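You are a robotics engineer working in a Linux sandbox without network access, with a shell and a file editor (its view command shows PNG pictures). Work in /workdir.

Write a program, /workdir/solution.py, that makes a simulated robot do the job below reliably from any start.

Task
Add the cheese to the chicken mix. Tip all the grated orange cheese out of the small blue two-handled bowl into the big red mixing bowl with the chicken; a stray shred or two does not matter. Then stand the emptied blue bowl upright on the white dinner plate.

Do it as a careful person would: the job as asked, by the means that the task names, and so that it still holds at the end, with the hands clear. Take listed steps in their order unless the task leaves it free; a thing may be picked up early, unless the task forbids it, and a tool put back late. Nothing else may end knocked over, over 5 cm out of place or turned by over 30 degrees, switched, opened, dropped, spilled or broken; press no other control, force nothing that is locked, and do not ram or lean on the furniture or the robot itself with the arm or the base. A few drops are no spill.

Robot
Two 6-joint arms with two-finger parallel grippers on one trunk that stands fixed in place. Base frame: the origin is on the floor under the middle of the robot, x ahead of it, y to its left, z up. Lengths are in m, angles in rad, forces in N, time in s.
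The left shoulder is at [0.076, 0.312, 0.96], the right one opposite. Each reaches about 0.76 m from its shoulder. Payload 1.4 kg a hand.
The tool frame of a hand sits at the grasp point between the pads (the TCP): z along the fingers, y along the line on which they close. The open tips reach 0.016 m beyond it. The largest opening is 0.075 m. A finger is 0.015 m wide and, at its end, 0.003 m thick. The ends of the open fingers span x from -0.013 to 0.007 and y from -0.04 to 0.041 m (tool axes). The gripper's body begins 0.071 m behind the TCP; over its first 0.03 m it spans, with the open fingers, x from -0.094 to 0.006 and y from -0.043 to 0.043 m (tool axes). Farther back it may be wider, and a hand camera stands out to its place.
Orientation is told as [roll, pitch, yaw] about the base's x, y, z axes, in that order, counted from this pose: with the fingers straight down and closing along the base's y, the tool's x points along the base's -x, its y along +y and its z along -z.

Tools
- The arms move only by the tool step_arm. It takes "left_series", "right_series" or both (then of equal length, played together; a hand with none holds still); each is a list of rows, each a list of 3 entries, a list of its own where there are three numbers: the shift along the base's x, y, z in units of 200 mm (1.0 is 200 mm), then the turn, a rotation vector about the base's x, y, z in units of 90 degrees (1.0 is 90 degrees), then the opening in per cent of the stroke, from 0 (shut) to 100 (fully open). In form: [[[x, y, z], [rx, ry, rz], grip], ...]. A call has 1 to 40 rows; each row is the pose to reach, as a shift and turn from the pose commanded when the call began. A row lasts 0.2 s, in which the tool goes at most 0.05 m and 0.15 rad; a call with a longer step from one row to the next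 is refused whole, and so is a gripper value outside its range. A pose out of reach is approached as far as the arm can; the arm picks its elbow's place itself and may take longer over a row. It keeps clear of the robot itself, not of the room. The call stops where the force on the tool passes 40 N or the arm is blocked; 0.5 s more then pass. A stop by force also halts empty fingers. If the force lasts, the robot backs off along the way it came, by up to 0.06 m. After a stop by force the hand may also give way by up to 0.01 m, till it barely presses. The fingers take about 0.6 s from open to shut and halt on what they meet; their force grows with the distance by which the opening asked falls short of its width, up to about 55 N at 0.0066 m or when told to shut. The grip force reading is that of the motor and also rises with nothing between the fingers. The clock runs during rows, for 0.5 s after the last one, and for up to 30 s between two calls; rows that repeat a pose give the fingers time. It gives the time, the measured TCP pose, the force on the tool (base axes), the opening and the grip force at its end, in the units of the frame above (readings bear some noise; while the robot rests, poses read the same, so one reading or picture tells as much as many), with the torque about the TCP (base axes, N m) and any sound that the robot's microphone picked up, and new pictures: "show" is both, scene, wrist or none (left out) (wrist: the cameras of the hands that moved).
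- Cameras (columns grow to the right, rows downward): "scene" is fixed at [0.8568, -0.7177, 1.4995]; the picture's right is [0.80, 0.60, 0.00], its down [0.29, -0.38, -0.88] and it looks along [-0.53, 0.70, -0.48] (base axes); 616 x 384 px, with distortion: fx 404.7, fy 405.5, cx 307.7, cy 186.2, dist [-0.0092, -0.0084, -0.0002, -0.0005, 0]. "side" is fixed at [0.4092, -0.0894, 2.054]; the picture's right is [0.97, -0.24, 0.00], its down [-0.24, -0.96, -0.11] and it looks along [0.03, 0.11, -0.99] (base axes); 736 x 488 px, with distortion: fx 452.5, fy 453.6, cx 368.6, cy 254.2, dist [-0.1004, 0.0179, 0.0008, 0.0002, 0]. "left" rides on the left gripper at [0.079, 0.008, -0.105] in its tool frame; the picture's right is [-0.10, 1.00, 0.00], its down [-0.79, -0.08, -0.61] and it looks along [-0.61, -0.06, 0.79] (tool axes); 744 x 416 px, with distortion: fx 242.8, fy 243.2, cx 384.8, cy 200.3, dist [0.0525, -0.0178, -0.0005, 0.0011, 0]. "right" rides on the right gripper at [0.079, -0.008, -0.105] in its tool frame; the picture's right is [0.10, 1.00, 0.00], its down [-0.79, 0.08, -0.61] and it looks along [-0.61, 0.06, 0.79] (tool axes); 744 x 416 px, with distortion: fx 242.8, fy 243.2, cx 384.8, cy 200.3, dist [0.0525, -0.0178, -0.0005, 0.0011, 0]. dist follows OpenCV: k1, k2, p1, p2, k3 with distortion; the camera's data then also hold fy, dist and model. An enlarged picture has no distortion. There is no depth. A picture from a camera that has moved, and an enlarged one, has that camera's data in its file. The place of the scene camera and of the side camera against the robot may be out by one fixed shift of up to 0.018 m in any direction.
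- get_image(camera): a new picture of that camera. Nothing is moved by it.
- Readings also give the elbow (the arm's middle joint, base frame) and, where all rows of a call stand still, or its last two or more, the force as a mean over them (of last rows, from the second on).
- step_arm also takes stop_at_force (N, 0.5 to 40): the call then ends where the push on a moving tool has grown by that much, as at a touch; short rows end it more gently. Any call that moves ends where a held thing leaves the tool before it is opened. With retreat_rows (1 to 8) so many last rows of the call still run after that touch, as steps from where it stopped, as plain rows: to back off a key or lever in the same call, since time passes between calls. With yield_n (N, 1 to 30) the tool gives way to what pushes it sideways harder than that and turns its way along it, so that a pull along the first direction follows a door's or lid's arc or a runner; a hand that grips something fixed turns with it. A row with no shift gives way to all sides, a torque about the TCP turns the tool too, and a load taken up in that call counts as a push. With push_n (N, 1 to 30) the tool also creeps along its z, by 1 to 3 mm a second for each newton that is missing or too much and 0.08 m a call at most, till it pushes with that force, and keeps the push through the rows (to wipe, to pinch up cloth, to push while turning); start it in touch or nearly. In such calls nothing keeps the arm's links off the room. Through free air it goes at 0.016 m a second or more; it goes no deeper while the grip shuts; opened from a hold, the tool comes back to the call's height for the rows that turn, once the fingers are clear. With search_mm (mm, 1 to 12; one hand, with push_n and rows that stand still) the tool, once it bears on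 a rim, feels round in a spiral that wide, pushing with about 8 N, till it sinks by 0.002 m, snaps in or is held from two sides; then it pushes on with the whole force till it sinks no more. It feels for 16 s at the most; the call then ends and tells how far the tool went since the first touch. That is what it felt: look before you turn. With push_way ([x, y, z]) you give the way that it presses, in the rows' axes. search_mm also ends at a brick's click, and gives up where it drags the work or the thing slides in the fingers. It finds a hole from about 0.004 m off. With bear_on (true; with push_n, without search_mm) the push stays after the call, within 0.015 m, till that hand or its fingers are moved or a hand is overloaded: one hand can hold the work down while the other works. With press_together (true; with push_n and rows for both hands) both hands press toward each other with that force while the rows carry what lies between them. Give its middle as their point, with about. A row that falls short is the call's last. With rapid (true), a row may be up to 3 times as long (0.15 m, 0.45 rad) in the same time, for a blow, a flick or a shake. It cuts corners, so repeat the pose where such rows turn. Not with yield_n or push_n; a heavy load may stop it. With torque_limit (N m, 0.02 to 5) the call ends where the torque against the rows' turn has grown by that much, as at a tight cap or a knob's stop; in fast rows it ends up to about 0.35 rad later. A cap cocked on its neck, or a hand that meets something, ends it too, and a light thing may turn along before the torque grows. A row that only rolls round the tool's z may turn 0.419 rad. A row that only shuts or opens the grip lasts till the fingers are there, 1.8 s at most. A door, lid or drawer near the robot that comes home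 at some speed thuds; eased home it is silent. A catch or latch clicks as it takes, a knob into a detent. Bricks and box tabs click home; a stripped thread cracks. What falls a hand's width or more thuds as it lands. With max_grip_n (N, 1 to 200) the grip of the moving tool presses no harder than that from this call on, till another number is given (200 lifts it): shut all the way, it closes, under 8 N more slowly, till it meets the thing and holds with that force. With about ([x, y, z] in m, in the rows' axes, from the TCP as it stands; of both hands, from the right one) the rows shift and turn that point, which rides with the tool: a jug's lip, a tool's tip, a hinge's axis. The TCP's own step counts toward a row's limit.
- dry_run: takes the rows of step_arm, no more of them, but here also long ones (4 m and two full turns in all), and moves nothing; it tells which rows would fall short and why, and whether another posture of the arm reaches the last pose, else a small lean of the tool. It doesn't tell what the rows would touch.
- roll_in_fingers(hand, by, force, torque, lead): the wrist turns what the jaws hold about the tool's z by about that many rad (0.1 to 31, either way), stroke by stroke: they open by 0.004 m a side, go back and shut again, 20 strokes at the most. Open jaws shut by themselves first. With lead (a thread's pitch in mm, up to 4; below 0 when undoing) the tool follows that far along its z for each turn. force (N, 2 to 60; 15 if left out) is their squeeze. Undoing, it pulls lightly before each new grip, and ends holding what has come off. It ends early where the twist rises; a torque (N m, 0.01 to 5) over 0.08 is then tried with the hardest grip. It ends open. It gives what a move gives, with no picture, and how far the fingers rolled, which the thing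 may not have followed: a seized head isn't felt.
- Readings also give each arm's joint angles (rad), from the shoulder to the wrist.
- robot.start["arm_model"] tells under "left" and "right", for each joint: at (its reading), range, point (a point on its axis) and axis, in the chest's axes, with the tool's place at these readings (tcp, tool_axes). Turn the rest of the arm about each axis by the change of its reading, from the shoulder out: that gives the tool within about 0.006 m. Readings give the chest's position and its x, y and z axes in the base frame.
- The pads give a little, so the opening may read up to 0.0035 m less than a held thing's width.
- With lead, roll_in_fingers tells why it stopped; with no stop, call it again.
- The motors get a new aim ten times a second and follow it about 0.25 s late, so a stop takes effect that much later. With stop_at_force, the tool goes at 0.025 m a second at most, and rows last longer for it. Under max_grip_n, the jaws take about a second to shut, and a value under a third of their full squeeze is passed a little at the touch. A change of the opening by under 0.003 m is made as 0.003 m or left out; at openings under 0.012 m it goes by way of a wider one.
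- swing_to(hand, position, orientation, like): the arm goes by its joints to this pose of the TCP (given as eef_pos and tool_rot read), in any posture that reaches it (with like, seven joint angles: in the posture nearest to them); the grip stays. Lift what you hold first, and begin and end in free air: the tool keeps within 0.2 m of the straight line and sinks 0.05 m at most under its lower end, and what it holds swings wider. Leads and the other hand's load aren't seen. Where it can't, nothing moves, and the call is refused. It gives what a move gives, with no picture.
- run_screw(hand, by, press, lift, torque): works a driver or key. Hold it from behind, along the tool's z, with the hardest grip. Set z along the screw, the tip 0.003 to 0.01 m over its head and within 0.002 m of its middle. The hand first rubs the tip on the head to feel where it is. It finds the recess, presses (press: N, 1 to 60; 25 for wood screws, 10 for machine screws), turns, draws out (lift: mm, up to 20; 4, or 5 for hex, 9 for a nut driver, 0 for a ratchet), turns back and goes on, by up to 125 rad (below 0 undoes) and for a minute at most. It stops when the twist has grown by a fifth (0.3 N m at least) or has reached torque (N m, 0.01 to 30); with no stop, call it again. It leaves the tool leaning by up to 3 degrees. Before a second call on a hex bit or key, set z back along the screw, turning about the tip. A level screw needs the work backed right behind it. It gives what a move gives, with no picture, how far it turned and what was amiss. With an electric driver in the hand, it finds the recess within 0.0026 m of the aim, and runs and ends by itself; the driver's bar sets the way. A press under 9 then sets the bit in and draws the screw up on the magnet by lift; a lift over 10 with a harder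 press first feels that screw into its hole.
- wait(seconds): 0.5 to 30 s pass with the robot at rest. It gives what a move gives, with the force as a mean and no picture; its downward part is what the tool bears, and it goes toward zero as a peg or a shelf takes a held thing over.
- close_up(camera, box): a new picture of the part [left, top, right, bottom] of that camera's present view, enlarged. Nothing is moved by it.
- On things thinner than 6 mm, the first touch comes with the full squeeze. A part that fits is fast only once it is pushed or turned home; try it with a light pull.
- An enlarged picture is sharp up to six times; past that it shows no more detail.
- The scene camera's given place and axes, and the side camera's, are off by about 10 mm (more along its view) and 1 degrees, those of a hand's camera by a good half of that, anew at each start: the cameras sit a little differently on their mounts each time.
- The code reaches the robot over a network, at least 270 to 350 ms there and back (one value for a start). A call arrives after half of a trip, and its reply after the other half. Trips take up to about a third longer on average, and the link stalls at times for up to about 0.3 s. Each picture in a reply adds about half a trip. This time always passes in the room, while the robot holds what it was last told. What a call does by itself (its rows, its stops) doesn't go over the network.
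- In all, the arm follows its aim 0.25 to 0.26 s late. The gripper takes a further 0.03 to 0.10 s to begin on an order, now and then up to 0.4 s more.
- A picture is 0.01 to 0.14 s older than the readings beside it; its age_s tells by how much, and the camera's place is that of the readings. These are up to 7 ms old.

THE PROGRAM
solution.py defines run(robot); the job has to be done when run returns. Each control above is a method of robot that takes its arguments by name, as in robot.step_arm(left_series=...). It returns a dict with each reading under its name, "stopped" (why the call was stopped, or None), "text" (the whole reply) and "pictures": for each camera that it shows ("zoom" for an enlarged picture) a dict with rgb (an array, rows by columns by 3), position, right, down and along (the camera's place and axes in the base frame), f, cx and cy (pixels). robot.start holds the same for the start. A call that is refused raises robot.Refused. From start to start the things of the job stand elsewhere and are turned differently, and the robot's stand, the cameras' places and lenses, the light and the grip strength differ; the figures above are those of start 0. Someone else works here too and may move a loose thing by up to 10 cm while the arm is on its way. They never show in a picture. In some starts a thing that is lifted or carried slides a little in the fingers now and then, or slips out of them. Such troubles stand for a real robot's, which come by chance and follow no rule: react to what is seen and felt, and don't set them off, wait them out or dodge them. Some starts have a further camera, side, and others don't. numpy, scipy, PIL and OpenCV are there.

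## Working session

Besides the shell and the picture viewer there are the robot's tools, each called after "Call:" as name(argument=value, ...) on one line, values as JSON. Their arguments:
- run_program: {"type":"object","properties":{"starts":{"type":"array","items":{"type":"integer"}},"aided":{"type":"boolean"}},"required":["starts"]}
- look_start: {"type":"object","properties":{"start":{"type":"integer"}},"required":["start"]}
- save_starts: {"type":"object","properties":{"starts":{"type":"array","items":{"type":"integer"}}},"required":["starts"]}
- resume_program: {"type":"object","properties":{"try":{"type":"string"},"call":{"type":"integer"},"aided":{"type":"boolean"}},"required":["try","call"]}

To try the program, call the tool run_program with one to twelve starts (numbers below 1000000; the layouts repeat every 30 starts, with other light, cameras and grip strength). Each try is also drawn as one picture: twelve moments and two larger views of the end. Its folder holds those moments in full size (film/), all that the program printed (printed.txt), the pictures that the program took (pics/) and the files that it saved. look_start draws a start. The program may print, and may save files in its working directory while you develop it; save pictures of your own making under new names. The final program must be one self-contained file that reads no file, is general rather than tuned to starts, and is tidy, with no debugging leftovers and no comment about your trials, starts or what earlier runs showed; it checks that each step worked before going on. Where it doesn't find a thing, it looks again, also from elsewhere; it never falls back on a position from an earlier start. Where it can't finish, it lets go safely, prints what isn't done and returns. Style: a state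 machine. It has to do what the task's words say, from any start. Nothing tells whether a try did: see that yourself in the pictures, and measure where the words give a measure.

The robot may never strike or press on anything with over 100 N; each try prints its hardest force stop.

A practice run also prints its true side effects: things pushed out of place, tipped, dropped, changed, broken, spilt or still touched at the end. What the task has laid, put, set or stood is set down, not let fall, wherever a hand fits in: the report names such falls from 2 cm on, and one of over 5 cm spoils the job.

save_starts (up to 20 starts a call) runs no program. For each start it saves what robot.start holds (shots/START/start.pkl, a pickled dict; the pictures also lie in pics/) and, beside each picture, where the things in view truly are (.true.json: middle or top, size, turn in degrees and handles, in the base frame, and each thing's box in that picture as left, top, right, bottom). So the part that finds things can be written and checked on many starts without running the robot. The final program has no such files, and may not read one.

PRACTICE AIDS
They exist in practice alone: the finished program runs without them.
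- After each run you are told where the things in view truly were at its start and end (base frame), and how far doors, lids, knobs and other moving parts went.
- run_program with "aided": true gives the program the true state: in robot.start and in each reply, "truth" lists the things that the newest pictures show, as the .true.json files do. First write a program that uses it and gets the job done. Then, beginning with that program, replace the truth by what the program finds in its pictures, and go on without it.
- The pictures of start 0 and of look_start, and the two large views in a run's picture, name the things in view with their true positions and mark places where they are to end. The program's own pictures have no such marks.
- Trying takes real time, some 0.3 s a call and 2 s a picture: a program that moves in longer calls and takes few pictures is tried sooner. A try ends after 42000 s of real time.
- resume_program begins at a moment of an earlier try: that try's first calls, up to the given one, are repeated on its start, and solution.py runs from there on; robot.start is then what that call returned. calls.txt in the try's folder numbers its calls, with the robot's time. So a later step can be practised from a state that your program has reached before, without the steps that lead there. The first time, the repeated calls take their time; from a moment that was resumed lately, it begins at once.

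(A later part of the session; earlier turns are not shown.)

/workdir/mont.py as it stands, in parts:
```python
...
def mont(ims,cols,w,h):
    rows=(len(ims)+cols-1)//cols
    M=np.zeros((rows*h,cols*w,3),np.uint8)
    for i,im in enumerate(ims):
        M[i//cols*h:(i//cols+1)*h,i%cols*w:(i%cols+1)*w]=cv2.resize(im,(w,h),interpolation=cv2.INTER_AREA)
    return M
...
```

Call:
run_program(starts=[160,161,162,163,164,165,166,167,168,169,170,171])

```text
start 160: the program ran to its end; ended at 238 s after 108 calls; force stops 0; side effects: none; picture: runs/032_start160/film.png
truly, at the start (base frame, m): cheese bowl middle [0.576, -0.469, 0.946], turned 31.0 degrees; mixing bowl middle [0.612, -0.044, 0.966], turned -171.0 degrees; dinner plate middle [0.578, 0.261, 0.922], turned 1.0 degrees; top worktop unit drawer middle [0.708, 0.32, 0.78], slid to 0.0 (shut 0.0, open 0.475); right pan cupboard door middle [0.509, -0.553, 0.511], turned to 0.0 degrees (shut 0.0, open 108.0)
truly, at the end (base frame, m): cheese bowl middle [0.587, 0.258, 0.952], turned -140.0 degrees; mixing bowl middle [0.612, -0.044, 0.966], turned -171.0 degrees; dinner plate middle [0.578, 0.261, 0.922], turned 1.0 degrees
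truly, parts that move: top worktop unit drawer slides from 0 (shut) to 475 (open) mm: 0 at the start, 0 to 0 on the way, 0 at the end; right pan cupboard door turns from 0 (shut) to 108 (open) degrees: 0 at the start, 0 to 0 on the way, 0 at the end; second worktop unit drawer slides from 0 (shut) to 475 (open) mm: 0 at the start, 0 to 0 on the way, 0 at the end
pick: stopped in row 18 (right hand): the held thing left the tool; the commanded pose is now the measured one

start 161: the program ran to its end; ended at 192 s after 80 calls; force stops 0; side effects: none; picture: runs/032_start161/film.png
truly, at the start (base frame, m): cheese bowl middle [0.432, -0.276, 0.946], turned -163.0 degrees; mixing bowl middle [0.52, -0.03, 0.966], turned -90.0 degrees; dinner plate middle [0.448, 0.289, 0.922], turned 102.0 degrees; top worktop unit drawer middle [0.558, 0.37, 0.78], slid to 0.0 (shut 0.0, open 0.475); wooden spoon middle [0.637, -0.345, 0.922], turned -89.0 degrees; spoon rest middle [0.637, -0.335, 0.917], turned -89.0 degrees
truly, at the end (base frame, m): cheese bowl middle [0.453, 0.287, 0.952], turned 52.0 degrees; mixing bowl middle [0.52, -0.03, 0.966], turned -90.0 degrees; dinner plate middle [0.448, 0.289, 0.922], turned 102.0 degrees
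truly, parts that move: top worktop unit drawer slides from 0 (shut) to 475 (open) mm: 0 at the start, 0 to 0 on the way, 0 at the end; second worktop unit drawer slides from 0 (shut) to 475 (open) mm: 0 at the start, 0 to 0 on the way, 0 at the end

start 162: the program ran to its end; ended at 190 s after 80 calls; force stops 0; side effects: none; picture: runs/032_start162/film.png
truly, at the start (base frame, m): cheese bowl middle [0.534, -0.259, 0.946], turned -23.0 degrees; mixing bowl middle [0.67, 0.02, 0.966], turned -90.0 degrees; dinner plate middle [0.62, 0.32, 0.922], turned -90.0 degrees; top worktop unit drawer middle [0.708, 0.42, 0.78], slid to 0.0 (shut 0.0, open 0.475)
truly, at the end (base frame, m): cheese bowl middle [0.618, 0.315, 0.952], turned 108.0 degrees; mixing bowl middle [0.67, 0.02, 0.966], turned -90.0 degrees; dinner plate middle [0.62, 0.32, 0.922], turned -90.0 degrees
truly, parts that move: top worktop unit drawer slides from 0 (shut) to 475 (open) mm: 0 at the start, 0 to 0 on the way, 0 at the end; second worktop unit drawer slides from 0 (shut) to 475 (open) mm: 0 at the start, 0 to 0 on the way, 0 at the end

start 163: the program ran to its end; ended at 212 s after 90 calls; force stops 0; side effects: none; picture: runs/032_start163/film.png
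truly, at the start (base frame, m): cheese bowl middle [0.464, -0.439, 0.946], turned 95.0 degrees; mixing bowl middle [0.57, -0.08, 0.966], turned -90.0 degrees; dinner plate middle [0.52, 0.22, 0.922], turned -90.0 degrees; top worktop unit drawer middle [0.608, 0.32, 0.78], slid to 0.0 (shut 0.0, open 0.475); second worktop unit drawer middle [0.608, 0.32, 0.636], slid to 0.0 (shut 0.0, open 0.475); right pan cupboard door middle [0.409, -0.553, 0.511], turned to 0.0 degrees (shut 0.0, open 108.0); wooden spoon middle [0.687, -0.395, 0.922], turned -89.0 degrees
truly, at the end (base frame, m): cheese bowl middle [0.51, 0.208, 0.952], turned -100.0 degrees; mixing bowl middle [0.57, -0.08, 0.966], turned -90.0 degrees; dinner plate middle [0.52, 0.22, 0.922], turned -90.0 degrees
truly, parts that move: top worktop unit drawer slides from 0 (shut) to 475 (open) mm: 0 at the start, 0 to 0 on the way, 0 at the end; second worktop unit drawer slides from 0 (shut) to 475 (open) mm: 0 at the start, 0 to 0 on the way, 0 at the end; right pan cupboard door turns from 0 (shut) to 108 (open) degrees: 0 at the start, 0 to 0 on the way, 0 at the end

start 164: the program ran to its end; ended at 195 s after 86 calls; force stops 0; side effects: none; picture: runs/032_start164/film.png
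truly, at the start (base frame, m): cheese bowl middle [0.456, -0.45, 0.946], turned -135.0 degrees; mixing bowl middle [0.57, -0.08, 0.966], turned -90.0 degrees; dinner plate middle [0.52, 0.22, 0.922], turned -90.0 degrees; top worktop unit drawer middle [0.608, 0.32, 0.78], slid to 0.0 (shut 0.0, open 0.475); right pan cupboard door middle [0.409, -0.553, 0.511], turned to 0.0 degrees (shut 0.0, open 108.0); second worktop unit drawer middle [0.608, 0.32, 0.636], slid to 0.0 (shut 0.0, open 0.475); wooden spoon middle [0.687, -0.395, 0.922], turned -89.0 degrees
truly, at the end (base frame, m): cheese bowl middle [0.51, 0.217, 0.952], turned 54.0 degrees; mixing bowl middle [0.57, -0.08, 0.966], turned -90.0 degrees; dinner plate middle [0.52, 0.22, 0.922], turned -90.0 degrees
truly, parts that move: top worktop unit drawer slides from 0 (shut) to 475 (open) mm: 0 at the start, 0 to 0 on the way, 0 at the end; right pan cupboard door turns from 0 (shut) to 108 (open) degrees: 0 at the start, 0 to 0 on the way, 0 at the end; second worktop unit drawer slides from 0 (shut) to 475 (open) mm: 0 at the start, 0 to 0 on the way, 0 at the end

start 165: the program ran to its end; ended at 232 s after 96 calls; force stops 0; side effects: none; picture: runs/032_start165/film.png
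truly, at the start (base frame, m): cheese bowl middle [0.605, -0.352, 0.946], turned 7.0 degrees; mixing bowl middle [0.62, -0.03, 0.966], turned -90.0 degrees; dinner plate middle [0.57, 0.27, 0.922], turned -90.0 degrees; top worktop unit drawer middle [0.658, 0.37, 0.78], slid to 0.0 (shut 0.0, open 0.475); spoon rest middle [0.737, -0.335, 0.917], turned -89.0 degrees; second worktop unit drawer middle [0.658, 0.37, 0.636], slid to 0.0 (shut 0.0, open 0.475); wooden spoon middle [0.737, -0.345, 0.922], turned -89.0 degrees
truly, at the end (base frame, m): cheese bowl middle [0.569, 0.272, 0.952], turned -143.0 degrees; mixing bowl middle [0.62, -0.03, 0.966], turned -90.0 degrees; dinner plate middle [0.57, 0.27, 0.922], turned -90.0 degrees
truly, parts that move: top worktop unit drawer slides from 0 (shut) to 475 (open) mm: 0 at the start, 0 to 0 on the way, 0 at the end; second worktop unit drawer slides from 0 (shut) to 475 (open) mm: 0 at the start, 0 to 0 on the way, 0 at the end

start 166: the program ran to its end; ended at 249 s after 100 calls; force stops 1, the hardest at 40 N; side effects: none; picture: runs/032_start166/film.png
truly, at the start (base frame, m): cheese bowl middle [0.574, -0.381, 0.946], turned 176.0 degrees; mixing bowl middle [0.67, -0.08, 0.966], turned -90.0 degrees; dinner plate middle [0.574, 0.254, 0.922], turned 84.0 degrees; top worktop unit drawer middle [0.708, 0.32, 0.78], slid to 0.0 (shut 0.0, open 0.475); right pan cupboard door middle [0.509, -0.553, 0.511], turned to 0.0 degrees (shut 0.0, open 108.0)
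truly, at the end (base frame, m): cheese bowl middle [0.56, 0.259, 0.952], turned -1.0 degrees; mixing bowl middle [0.67, -0.08, 0.966], turned -90.0 degrees; dinner plate middle [0.574, 0.254, 0.922], turned 84.0 degrees
truly, parts that move: top worktop unit drawer slides from 0 (shut) to 475 (open) mm: 0 at the start, 0 to 0 on the way, 0 at the end; right pan cupboard door turns from 0 (shut) to 108 (open) degrees: 0 at the start, 0 to 0 on the way, 0 at the end; second worktop unit drawer slides from 0 (shut) to 475 (open) mm: 0 at the start, 0 to 0 on the way, 0 at the end
place: stopped in row 12 (left hand): the force on the tool passed its limit at 40 N (the readings are from after the stop); the commanded pose is now the measured one

start 167: the program ran to its end; ended at 191 s after 82 calls; force stops 0; side effects: none; picture: runs/032_start167/film.png
truly, at the start (base frame, m): cheese bowl middle [0.563, -0.414, 0.946], turned 123.0 degrees; mixing bowl middle [0.62, -0.08, 0.966], turned -90.0 degrees; dinner plate middle [0.545, 0.313, 0.922], turned -81.0 degrees; top worktop unit drawer middle [0.658, 0.32, 0.78], slid to 0.0 (shut 0.0, open 0.475); right pan cupboard door middle [0.459, -0.553, 0.511], turned to 0.0 degrees (shut 0.0, open 108.0); second worktop unit drawer middle [0.658, 0.32, 0.636], slid to 0.0 (shut 0.0, open 0.475)
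truly, at the end (base frame, m): cheese bowl middle [0.543, 0.31, 0.952], turned -93.0 degrees; mixing bowl middle [0.62, -0.08, 0.966], turned -90.0 degrees; dinner plate middle [0.545, 0.313, 0.922], turned -81.0 degrees
truly, parts that move: top worktop unit drawer slides from 0 (shut) to 475 (open) mm: 0 at the start, 0 to 0 on the way, 0 at the end; right pan cupboard door turns from 0 (shut) to 108 (open) degrees: 0 at the start, 0 to 0 on the way, 0 at the end; second worktop unit drawer slides from 0 (shut) to 475 (open) mm: 0 at the start, 0 to 0 on the way, 0 at the end

start 168: the program ran to its end; ended at 200 s after 82 calls; force stops 0; side effects: none; picture: runs/032_start168/film.png
truly, at the start (base frame, m): cheese bowl middle [0.55, -0.26, 0.946], turned -4.0 degrees; mixing bowl middle [0.67, 0.02, 0.966], turned -90.0 degrees; dinner plate middle [0.62, 0.32, 0.922], turned -90.0 degrees; top worktop unit drawer middle [0.708, 0.42, 0.78], slid to 0.0 (shut 0.0, open 0.475)
truly, at the end (base frame, m): cheese bowl middle [0.623, 0.32, 0.952], turned 87.0 degrees; mixing bowl middle [0.67, 0.02, 0.966], turned -90.0 degrees; dinner plate middle [0.62, 0.32, 0.922], turned -90.0 degrees
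truly, parts that move: top worktop unit drawer slides from 0 (shut) to 475 (open) mm: 0 at the start, 0 to 0 on the way, 0 at the end; second worktop unit drawer slides from 0 (shut) to 475 (open) mm: 0 at the start, 0 to 0 on the way, 0 at the end

start 169: the program ran to its end; ended at 195 s after 80 calls; force stops 0; side effects: none; picture: runs/032_start169/film.png
truly, at the start (base frame, m): cheese bowl middle [0.502, -0.387, 0.946], turned 132.0 degrees; mixing bowl middle [0.474, -0.023, 0.966], turned 86.0 degrees; dinner plate middle [0.487, 0.336, 0.922], turned -12.0 degrees; right pan cupboard door middle [0.409, -0.503, 0.511], turned to 0.0 degrees (shut 0.0, open 108.0); wooden spoon middle [0.687, -0.345, 0.922], turned -89.0 degrees; ramekin middle [0.73, -0.575, 0.939], turned -90.0 degrees; spoon rest middle [0.687, -0.335, 0.917], turned -89.0 degrees
truly, at the end (base frame, m): cheese bowl middle [0.484, 0.336, 0.952], turned -60.0 degrees; mixing bowl middle [0.474, -0.023, 0.966], turned 86.0 degrees; dinner plate middle [0.487, 0.336, 0.922], turned -12.0 degrees
truly, parts that move: right pan cupboard door turns from 0 (shut) to 108 (open) degrees: 0 at the start, 0 to 0 on the way, 0 at the end; top worktop unit drawer slides from 0 (shut) to 475 (open) mm: 0 at the start, 0 to 0 on the way, 0 at the end; second worktop unit drawer slides from 0 (shut) to 475 (open) mm: 0 at the start, 0 to 0 on the way, 0 at the end

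start 170: the program ran to its end; ended at 197 s after 84 calls; force stops 0; side effects: none; picture: runs/032_start170/film.png
truly, at the start (base frame, m): cheese bowl middle [0.583, -0.421, 0.946], turned -147.0 degrees; mixing bowl middle [0.64, -0.005, 0.966], turned -94.0 degrees; dinner plate middle [0.532, 0.365, 0.922], turned -175.0 degrees; top worktop unit drawer middle [0.658, 0.37, 0.78], slid to 0.0 (shut 0.0, open 0.475); right pan cupboard door middle [0.459, -0.503, 0.511], turned to 0.0 degrees (shut 0.0, open 108.0); wooden spoon middle [0.737, -0.345, 0.922], turned -89.0 degrees
truly, at the end (base frame, m): cheese bowl middle [0.537, 0.367, 0.952], turned 49.0 degrees; mixing bowl middle [0.64, -0.005, 0.966], turned -94.0 degrees; dinner plate middle [0.532, 0.365, 0.922], turned -175.0 degrees
truly, parts that move: top worktop unit drawer slides from 0 (shut) to 475 (open) mm: 0 at the start, 0 to 0 on the way, 0 at the end; right pan cupboard door turns from 0 (shut) to 108 (open) degrees: 0 at the start, 0 to 0 on the way, 0 at the end; second worktop unit drawer slides from 0 (shut) to 475 (open) mm: 0 at the start, 0 to 0 on the way, 0 at the end

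start 171: the program ran to its end; ended at 426 s after 215 calls; force stops 0; side effects: cheese bowl broken; cheese bowl was dropped, not set down; picture: runs/032_start171/film.png
truly, at the start (base frame, m): cheese bowl middle [0.555, -0.357, 0.946], turned 97.0 degrees; mixing bowl middle [0.67, -0.08, 0.966], turned -90.0 degrees; dinner plate middle [0.619, 0.23, 0.922], turned -89.0 degrees; top worktop unit drawer middle [0.708, 0.32, 0.78], slid to 0.0 (shut 0.0, open 0.475); right pan cupboard door middle [0.509, -0.553, 0.511], turned to 0.0 degrees (shut 0.0, open 108.0)
truly, at the end (base frame, m): cheese bowl middle [8.453, -3.059, -59.965], turned 132.0 degrees; mixing bowl middle [0.67, -0.08, 0.966], turned -90.0 degrees; dinner plate middle [0.619, 0.23, 0.922], turned -89.0 degrees
truly, parts that move: top worktop unit drawer slides from 0 (shut) to 475 (open) mm: 0 at the start, 0 to 0 on the way, 0 at the end; right pan cupboard door turns from 0 (shut) to 108 (open) degrees: 0 at the start, 0 to 0 on the way, 0 at the end
hand_over: the fingers have not got the wall well
withdraw: stopped in row 2 (left hand): the held thing left the tool; the commanded pose is now the measured one
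carry_on: the bowl is no longer in the fingers
find: no blue dish is to be seen
find: no blue dish is to be seen
find: no blue dish is to be seen
find: no blue dish is to be seen
find: no blue dish is to be seen
find: no blue dish is to be seen
find: no blue dish is to be seen
find: no blue dish is to be seen
Not done: the blue bowl was not seen standing on the plate.
```

```bash
cd /workdir; cat runs/032_start171/calls.txt | cut -c1-220 | sed -n 40,110p; ls runs/032_start171/pics | head -80
```

```text
40 86.7 s close_up
41 90.2 s step_arm
42 91.2 s step_arm
43 98.2 s step_arm
44 99.1 s step_arm
45 100.5 s step_arm
46 102.1 s step_arm
47 107.3 s step_arm
48 108.3 s step_arm
49 110.5 s step_arm
50 111.7 s step_arm
51 112.9 s step_arm
52 113.9 s step_arm
53 116.4 s step_arm
54 117.5 s step_arm
55 118.7 s step_arm
56 119.9 s step_arm
57 120.9 s step_arm
58 123.2 s step_arm
59 125.6 s step_arm
60 126.8 s step_arm
61 128.0 s step_arm
62 129.2 s step_arm
63 131.0 s step_arm
64 132.0 s step_arm
65 134.2 s step_arm
66 137.2 s step_arm
67 142.4 s step_arm
68 143.4 s step_arm
69 148.7 s step_arm
70 149.7 s step_arm
71 151.1 s step_arm
72 152.8 s step_arm
73 157.9 s step_arm
74 158.9 s step_arm
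75 161.2 s step_arm
76 162.4 s step_arm
77 163.6 s step_arm
78 164.6 s step_arm
79 167.1 s step_arm
80 168.3 s step_arm
81 169.5 s step_arm
82 170.7 s step_arm
83 171.7 s step_arm
84 174.2 s step_arm
85 176.6 s step_arm
86 177.8 s step_arm
87 179.0 s step_arm
88 180.2 s step_arm
89 181.8 s step_arm
90 182.8 s step_arm
91 184.6 s step_arm
92 186.0 s step_arm
93 187.4 s step_arm
94 188.8 s step_arm
95 189.8 s step_arm
96 190.8 s swing_to
97 192.4 s step_arm
98 195.4 s step_arm
99 200.7 s step_arm
100 201.7 s step_arm
101 203.5 s step_arm
102 206.3 s step_arm
103 211.7 s step_arm
104 214.1 s step_arm
105 215.1 s step_arm
106 219.3 s step_arm
107 220.3 s step_arm
108 223.2 s step_arm
109 224.2 s step_arm
110 227.1 s step_arm
000_left.json
000_left.png
000_right.json
000_right.png
000_scene.json
000_scene.png
000_side.json
000_side.png
002_right.json
002_right.png
005_left.json
005_left.png
007_left.json
007_left.png
008_right.json
008_right.png
011_right.json
011_right.png
012_left.json
012_left.png
015_right.json
015_right.png
017_right.json
017_right.png
024_right.json
024_right.png
030_right.json
030_right.png
037_right.json
037_right.png
040_right.json
040_right.png
041_left.json
041_left.png
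044_right.json
044_right.png
045_left.json
045_left.png
048_right.json
048_right.png
052_left.json
052_left.png
053_zoom.json
053_zoom.png
056_right.json
056_right.png
059_left.json
059_left.png
060_right.json
060_right.png
064_left.json
064_left.png
068_left.json
068_left.png
075_left.json
075_left.png
083_left.json
083_left.png
089_right.json
089_right.png
091_left.json
091_left.png
092_right.json
092_right.png
096_left.json
096_left.png
101_left.json
101_left.png
107_left.json
107_left.png
115_left.json
115_left.png
127_left.json
127_left.png
133_right.json
133_right.png
135_right.json
135_right.png
138_right.json
138_right.png
```

View /workdir/runs/032_start171/film.png

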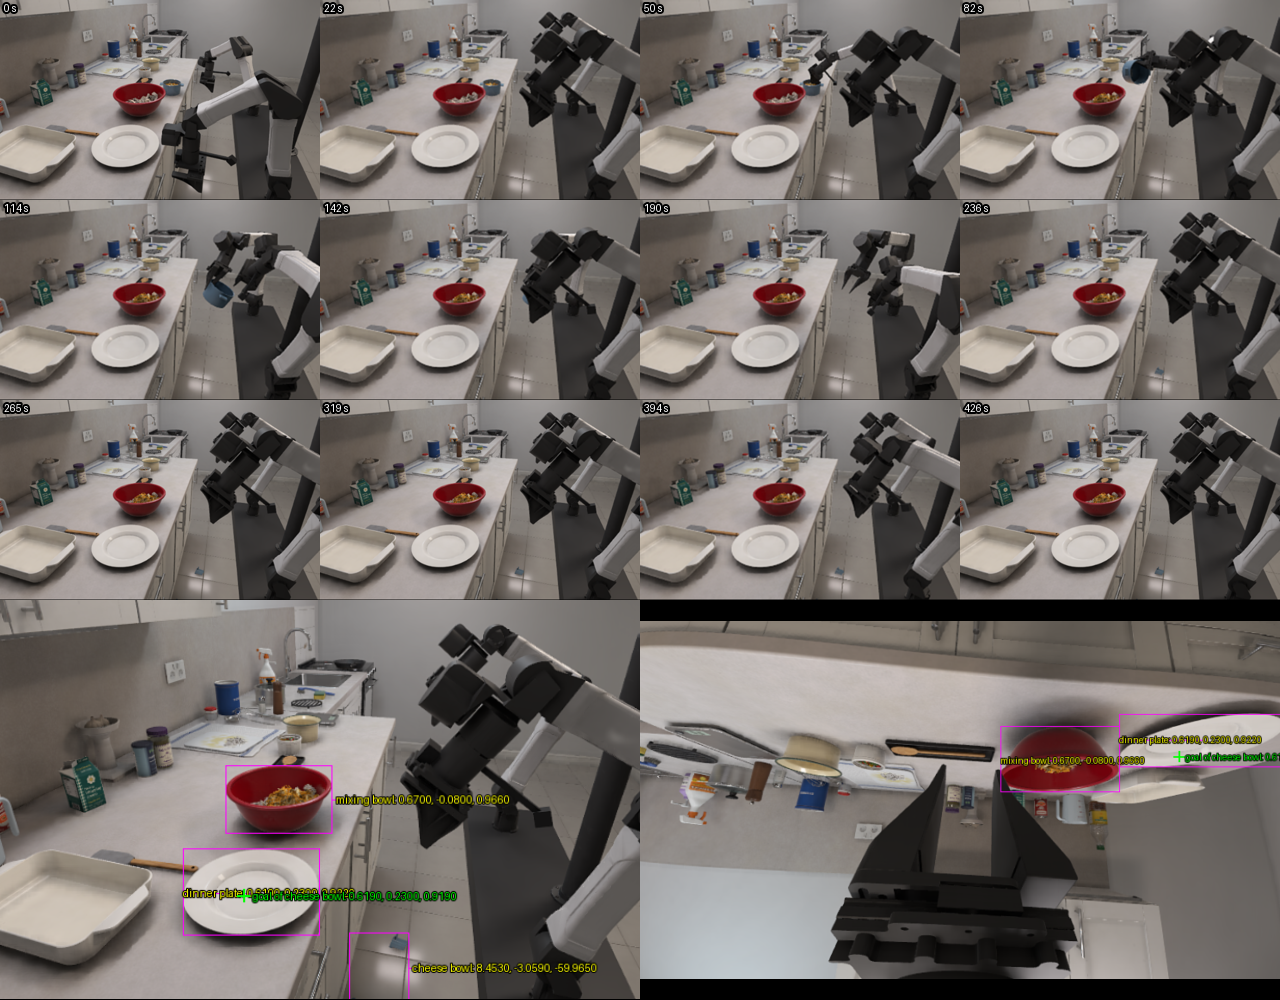

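```bash
cd /workdir; cat lib.py; cat dev/harness.py; cat ends.py; cat mont.py
```

```text
exec(open('/workdir/dev/core.py').read()); exec(open('/workdir/dev/vision.py').read())
import pickle,glob,time,json
from mont import mont
np.set_printoptions(precision=4,suppress=True,linewidth=170)
class Fake:
    def __init__(s,r): s.start=r
def load(run):
    log=pickle.load(open(sorted(glob.glob('runs/'+run+'*'))[0]+'/log.pkl','rb')); out=[]; st={}
    for i,e in enumerate(log):
        r=e[-1]; st=dict(st,**r); st['pictures']=r.get('pictures') or {}; st['truth']=r.get('truth'); out.append(st)
    return out
def img(pic):
    v=View(pic); return np.ascontiguousarray(cv2.undistort(pic['rgb'],v.lens,np.array(pic.get('dist',[0.]*5)))[:,:,::-1])
def draw(im,v,b,col=(0,255,0)):
    P=v.project(b.points()); cv2.polylines(im,[np.round(cv2.convexHull(np.float32(P))*16).astype(np.int32)],True,col,1,cv2.LINE_AA,4)
    cv2.polylines(im,[np.round(v.project(b.ring(b.shape.mouth or b.shape.rings[0][0]))*16).astype(np.int32)],True,col,1,cv2.LINE_AA,4)
def shifts(L):
    out={}
    for s in ('left','right'):
        rs=[r for r in L if s in r['pictures'] and r[s+'_opening']>0.074][:2]
        out[s]=camera_shift(Arm(Fake(rs[-1]),s),rs)
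        if out[s] is None: out[s]=np.zeros(3); print('no shift',s)
    return out
def view(r,cam,sh):
    if cam in sh: return View(r['pictures'][cam],Arm(Fake(r),cam).pose[1]@sh[cam])
    return View(r['pictures'][cam])
def shot(i):
    s=pickle.load(open(f'/workdir/shots/{i}/start.pkl','rb')); th={}
    for f in glob.glob(f'/workdir/shots/{i}/pics/*.true.json'):
        for t in json.load(open(f))['things']: th[t['name']]=t
    return s,th


# ---- development harness
import pickle, sys, traceback
np.set_printoptions(precision=4,suppress=True,linewidth=190)
import builtins
_lines=[]
def print(*a,**k):
    t=' '.join(str(x) for x in a); _lines.append(t)
    if not t.startswith(('  ','==')) or t.startswith(('   !!','   **')): builtins.print(t[:160])
class Spy:
    def __init__(s,robot):
        s.r=robot; s.start=robot.start; s.Refused=robot.Refused; s.log=[('start',None,robot.start)]; s.last=robot.start; s.truth={}; s.upd(robot.start); s.n=0; s.notes=[]
    def upd(s,r):
        for t in r.get('truth') or []:
            o=s.truth.get(t['name'])
            if o and t['name']!='cheese bowl' and 'centre' in t and np.linalg.norm(np.array(o['centre'])-t['centre'])>0.008: print('   ** moved',s.n,t['name'],mm(o['centre']),mm(t['centre']))
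            s.truth[t['name']]=t
    def __getattr__(s,name):
        def f(**kw):
            r=getattr(s.r,name)(**kw); s.n+=1; s.log.append((name,kw,r)); s.upd(r)
            if 'time_s' in r: s.last=r
            far=[v for k,v in r.items() if 'reach' in k or 'sound' in k or 'hear' in k]
            if r.get('stopped') or far: print('   !!',s.n,name,r.get('stopped'),far)
            return r
        return f
    def save(s): open('detail.txt','w').write('\n'.join(_lines)+'\n'); pickle.dump(s.log,open('log.pkl','wb')); pickle.dump(s.notes,open('notes.pkl','wb'))
S=None
NAMES={'blue':'cheese bowl','red':'mixing bowl','white':'dinner plate'}
def mm(v): return np.round(np.asarray(v)*1000).astype(int)
def err(b):
    if b is None: return 'None'
    t=S.truth.get(NAMES[b.shape.colour])
    return '%s at %s ax %s sup %.2f'%(b.shape.colour,mm(b.centre),np.round(np.degrees(b.axis[:2])),b.support)+(' err %s'%mm(b.centre-b.shape.height/2*b.axis-np.array(t['centre'])) if t else '')
def spy(owner,name,show):
    g=globals() if owner is None else None
    f=g[name] if g else getattr(owner,name)
    def w(*a,**k):
        r=f(*a,**k); print('  ',S.n,name,show(r,*a,**k)); return r
    if g: g[name]=w
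    else: setattr(owner,name,w)
def hold_text(r,arm):
    h=arm.held; p,R=arm.pose; t=S.truth.get('cheese bowl')
    n=h.frame[:,2]; o='%s c %s depth %.0f lean %.0f side %.0f open %.1f W %.1f/%.1f'%(arm.side[0],mm(h.centre@h.frame),1000*h.depth,np.degrees(np.arctan2(-n[0],-n[2])),np.degrees(n[1]),1000*arm.opening,arm.felt_load(),arm.load)
    if t: o+=' err %s tilt %s'%(mm(p+R@(h.centre-0.036*n)-np.array(t['centre'])),t['tilt'])
    return o
spy(None,'sight_bowl',lambda r,arm,*a:arm.side[0]+' '+err(r)+' miss %s'%mm(arm.pose[0]-arm.place(arm.goal)[0]))
spy(None,'sighting',lambda r,*a,**k:err(r))
spy(None,'inspect_hold',hold_text)
spy(None,'cheese_in',lambda r,*a:r)
spy(None,'camera_shift',lambda r,*a:None if r is None else mm(r))
spy(None,'righting',lambda r,arm,m,t:'%d short %s'%(t,[float(round(pour_posture(arm,m,t)[1],3)) for t in (50,70,90)]))
spy(None,'easiest_grip',lambda r,arm,c,m,h:(np.degrees(r[:2]).round(),r[2],'az %.0f'%np.degrees(azimuth_of(arm,c.centre)),None if h is None else 'handles %.0f'%np.degrees(h),(S.truth.get('cheese bowl',{}).get('yaw',0)+90)%180))
spy(Job,'locate',lambda r,*a,**k:err(r[0]))
spy(Job,'sight_mixing_bowl',lambda r,j,a,*w:a.side[0]+' '+err(r))
spy(None,'stands_on',lambda r,b,p,v:(r,err(b),err(p)))
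spy(Job,'mixing_bowl_moved',lambda r,j:(r,err(j.mixing)))
spy(Job,'aim_at',lambda r,j,p:err(p)+' skew %.1f'%np.degrees(j.skew)+' stand %s %s'%(mm(j.stand[0]),np.round(j.stand[1][:,0],2)))
spy(Arm,'stay',lambda r,a,*b,**k:'%s W %.1f/%.1f z %.3f'%(a.side[0],a.felt_load(),a.load,a.pose[0][2])) if 0 else None
_let=let_go
def let_go(arm):
    print('  ',S.n,'let_go',arm.side[0],'W %.1f'%arm.felt_load(),'miss',mm(arm.pose[0]-arm.place(arm.goal)[0])); _let(arm)
for _n in 'prepare survey find pick carry_on set_back pour inspect hand_over withdraw shake_out seek_plate place check recover give_up'.split():
    def _w(f,n):
        def w(self):
            print('==',S.n,n,'t %.0f'%S.last['time_s']); S.notes.append((S.n,n)); return f(self)
        return w
    setattr(Job,_n,_w(getattr(Job,_n),_n))
def run(robot):
    global S
    S=Spy(robot)
    try:
        Job(S).run()
        cam='side' if 'side' in robot.start['pictures'] else 'scene'
        v=View(S.get_image(camera=cam)['pictures'][cam]); t=S.truth.get('mixing bowl')
        if t:
            m=v.hull(Body(MIXING_BOWL,np.append(t['centre'][:2],1.022),UP).ring(0.14)); f=lambda k:(lambda r:v.position+r*(0.99-v.position[2])/r[2])(v.ray(np.argwhere(k).mean(axis=0)[::-1]))
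            b=near(v,Body(MIXING_BOWL,np.append(t['centre'][:2],1.022),UP),doubts(0.015,0.01))
            o=m&(v.tint['orange']>0.15)&(v.tint['red']<0.22)
            print('   pile',cam,o.sum(),mm(f(o)-b.centre)[:2])
        t=S.truth.get('cheese bowl')
        if t:
            c=np.array(t['centre']); q=v.project(c); h=v.lens[0,0]/np.linalg.norm(c-v.position)*0.11
            S.close_up(camera=cam,box=[int(x) for x in np.clip([q[0]-1.5*h,q[1]-h,q[0]+1.5*h,q[1]+h],0,v.valid.shape[::-1]*2)])
    except Exception: traceback.print_exc(file=sys.stdout)
    finally: S.save()
    print('states',' '.join(n for _,n in S.notes if n!='carry_on'))
import sys,glob,cv2,numpy as np
from mont import mont
ims=[]
for d in sorted(glob.glob('runs/'+sys.argv[1]+'*')):
    if not glob.glob(d+'/film/*.png'): continue
    e=cv2.imread(sorted(glob.glob(d+'/film/*.png'))[-1]); z=sorted(glob.glob(d+'/pics/*zoom.png'))
    e=cv2.resize(e,(600,375),interpolation=cv2.INTER_AREA); zi=np.zeros((375,300,3),np.uint8)
    if z:
        a=cv2.imread(z[-1]); k=min(300/a.shape[1],375/a.shape[0]); a=cv2.resize(a,None,fx=k,fy=k,interpolation=cv2.INTER_AREA)[:375,:300]; zi[:a.shape[0],:a.shape[1]]=a
    im=np.hstack([e,zi]); cv2.putText(im,d[14:]+' z%d'%len(z),(8,28),0,0.9,(0,255,255),2); ims.append(im)
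cv2.imwrite('view/ends.png',mont(ims,2,900,375))
import pickle,cv2,numpy as np,sys
def mont(ims,cols,w,h):
    rows=(len(ims)+cols-1)//cols
    M=np.zeros((rows*h,cols*w,3),np.uint8)
    for i,im in enumerate(ims):
        M[i//cols*h:(i//cols+1)*h,i%cols*w:(i%cols+1)*w]=cv2.resize(im,(w,h),interpolation=cv2.INTER_AREA)
    return M
if __name__=='__main__':
  for cam in ['scene','side']:
    for k in range(2):
        ims=[]
        for i in range(k*15,k*15+15):
            s=pickle.load(open(f'shots/{i}/start.pkl','rb'))
            if cam in s['pictures']:
                im=s['pictures'][cam]['rgb'][:,:,::-1].copy()
                cv2.putText(im,str(i),(10,40),0,1.3,(0,255,255),3)
                ims.append(im)
        cv2.imwrite(f'view/{cam}{k}.png',mont(ims,4,500,312))
```

```bash
cd /workdir; python - <<'E'
import cv2,glob,numpy as np
from mont import mont
d='runs/032_start171/pics/'
ims=[]
for n in '056_right 060_right 064_left 068_left 075_left 083_left 089_right 092_right 096_left 101_left 107_left 115_left 127_left 133_right'.split():
    im=cv2.imread(d+n+'.png'); cv2.putText(im,n,(8,28),0,0.9,(0,255,255),2); ims.append(im)
cv2.imwrite('view/h171a.png',mont(ims[:6],2,744,416))
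cv2.imwrite('view/h171b.png',mont(ims[6:],2,744,416))
E
ls runs/032_start171 runs/032_start171/film; cat runs/032_start171/pics/083_left.json
```

```text
runs/032_start171:
calls.txt
film
film.png
pics
printed.txt
solution.py

runs/032_start171/film:
00_0s.png
01_22s.png
02_50s.png
03_82s.png
04_114s.png
05_142s.png
06_190s.png
07_236s.png
08_265s.png
09_319s.png
10_394s.png
11_426s.png
{"position": [0.2178, 0.1063, 1.0925], "right": [0.8582, 0.0253, 0.5127], "down": [-0.5108, -0.0576, 0.8578], "along": [0.0513, -0.998, -0.0365], "f": 242.8, "cx": 384.8, "cy": 200.3, "fy": 243.2, "dist": [0.0525, -0.0178, -0.0005, 0.0011, 0], "model": "radial", "age_s": 0.024}
```

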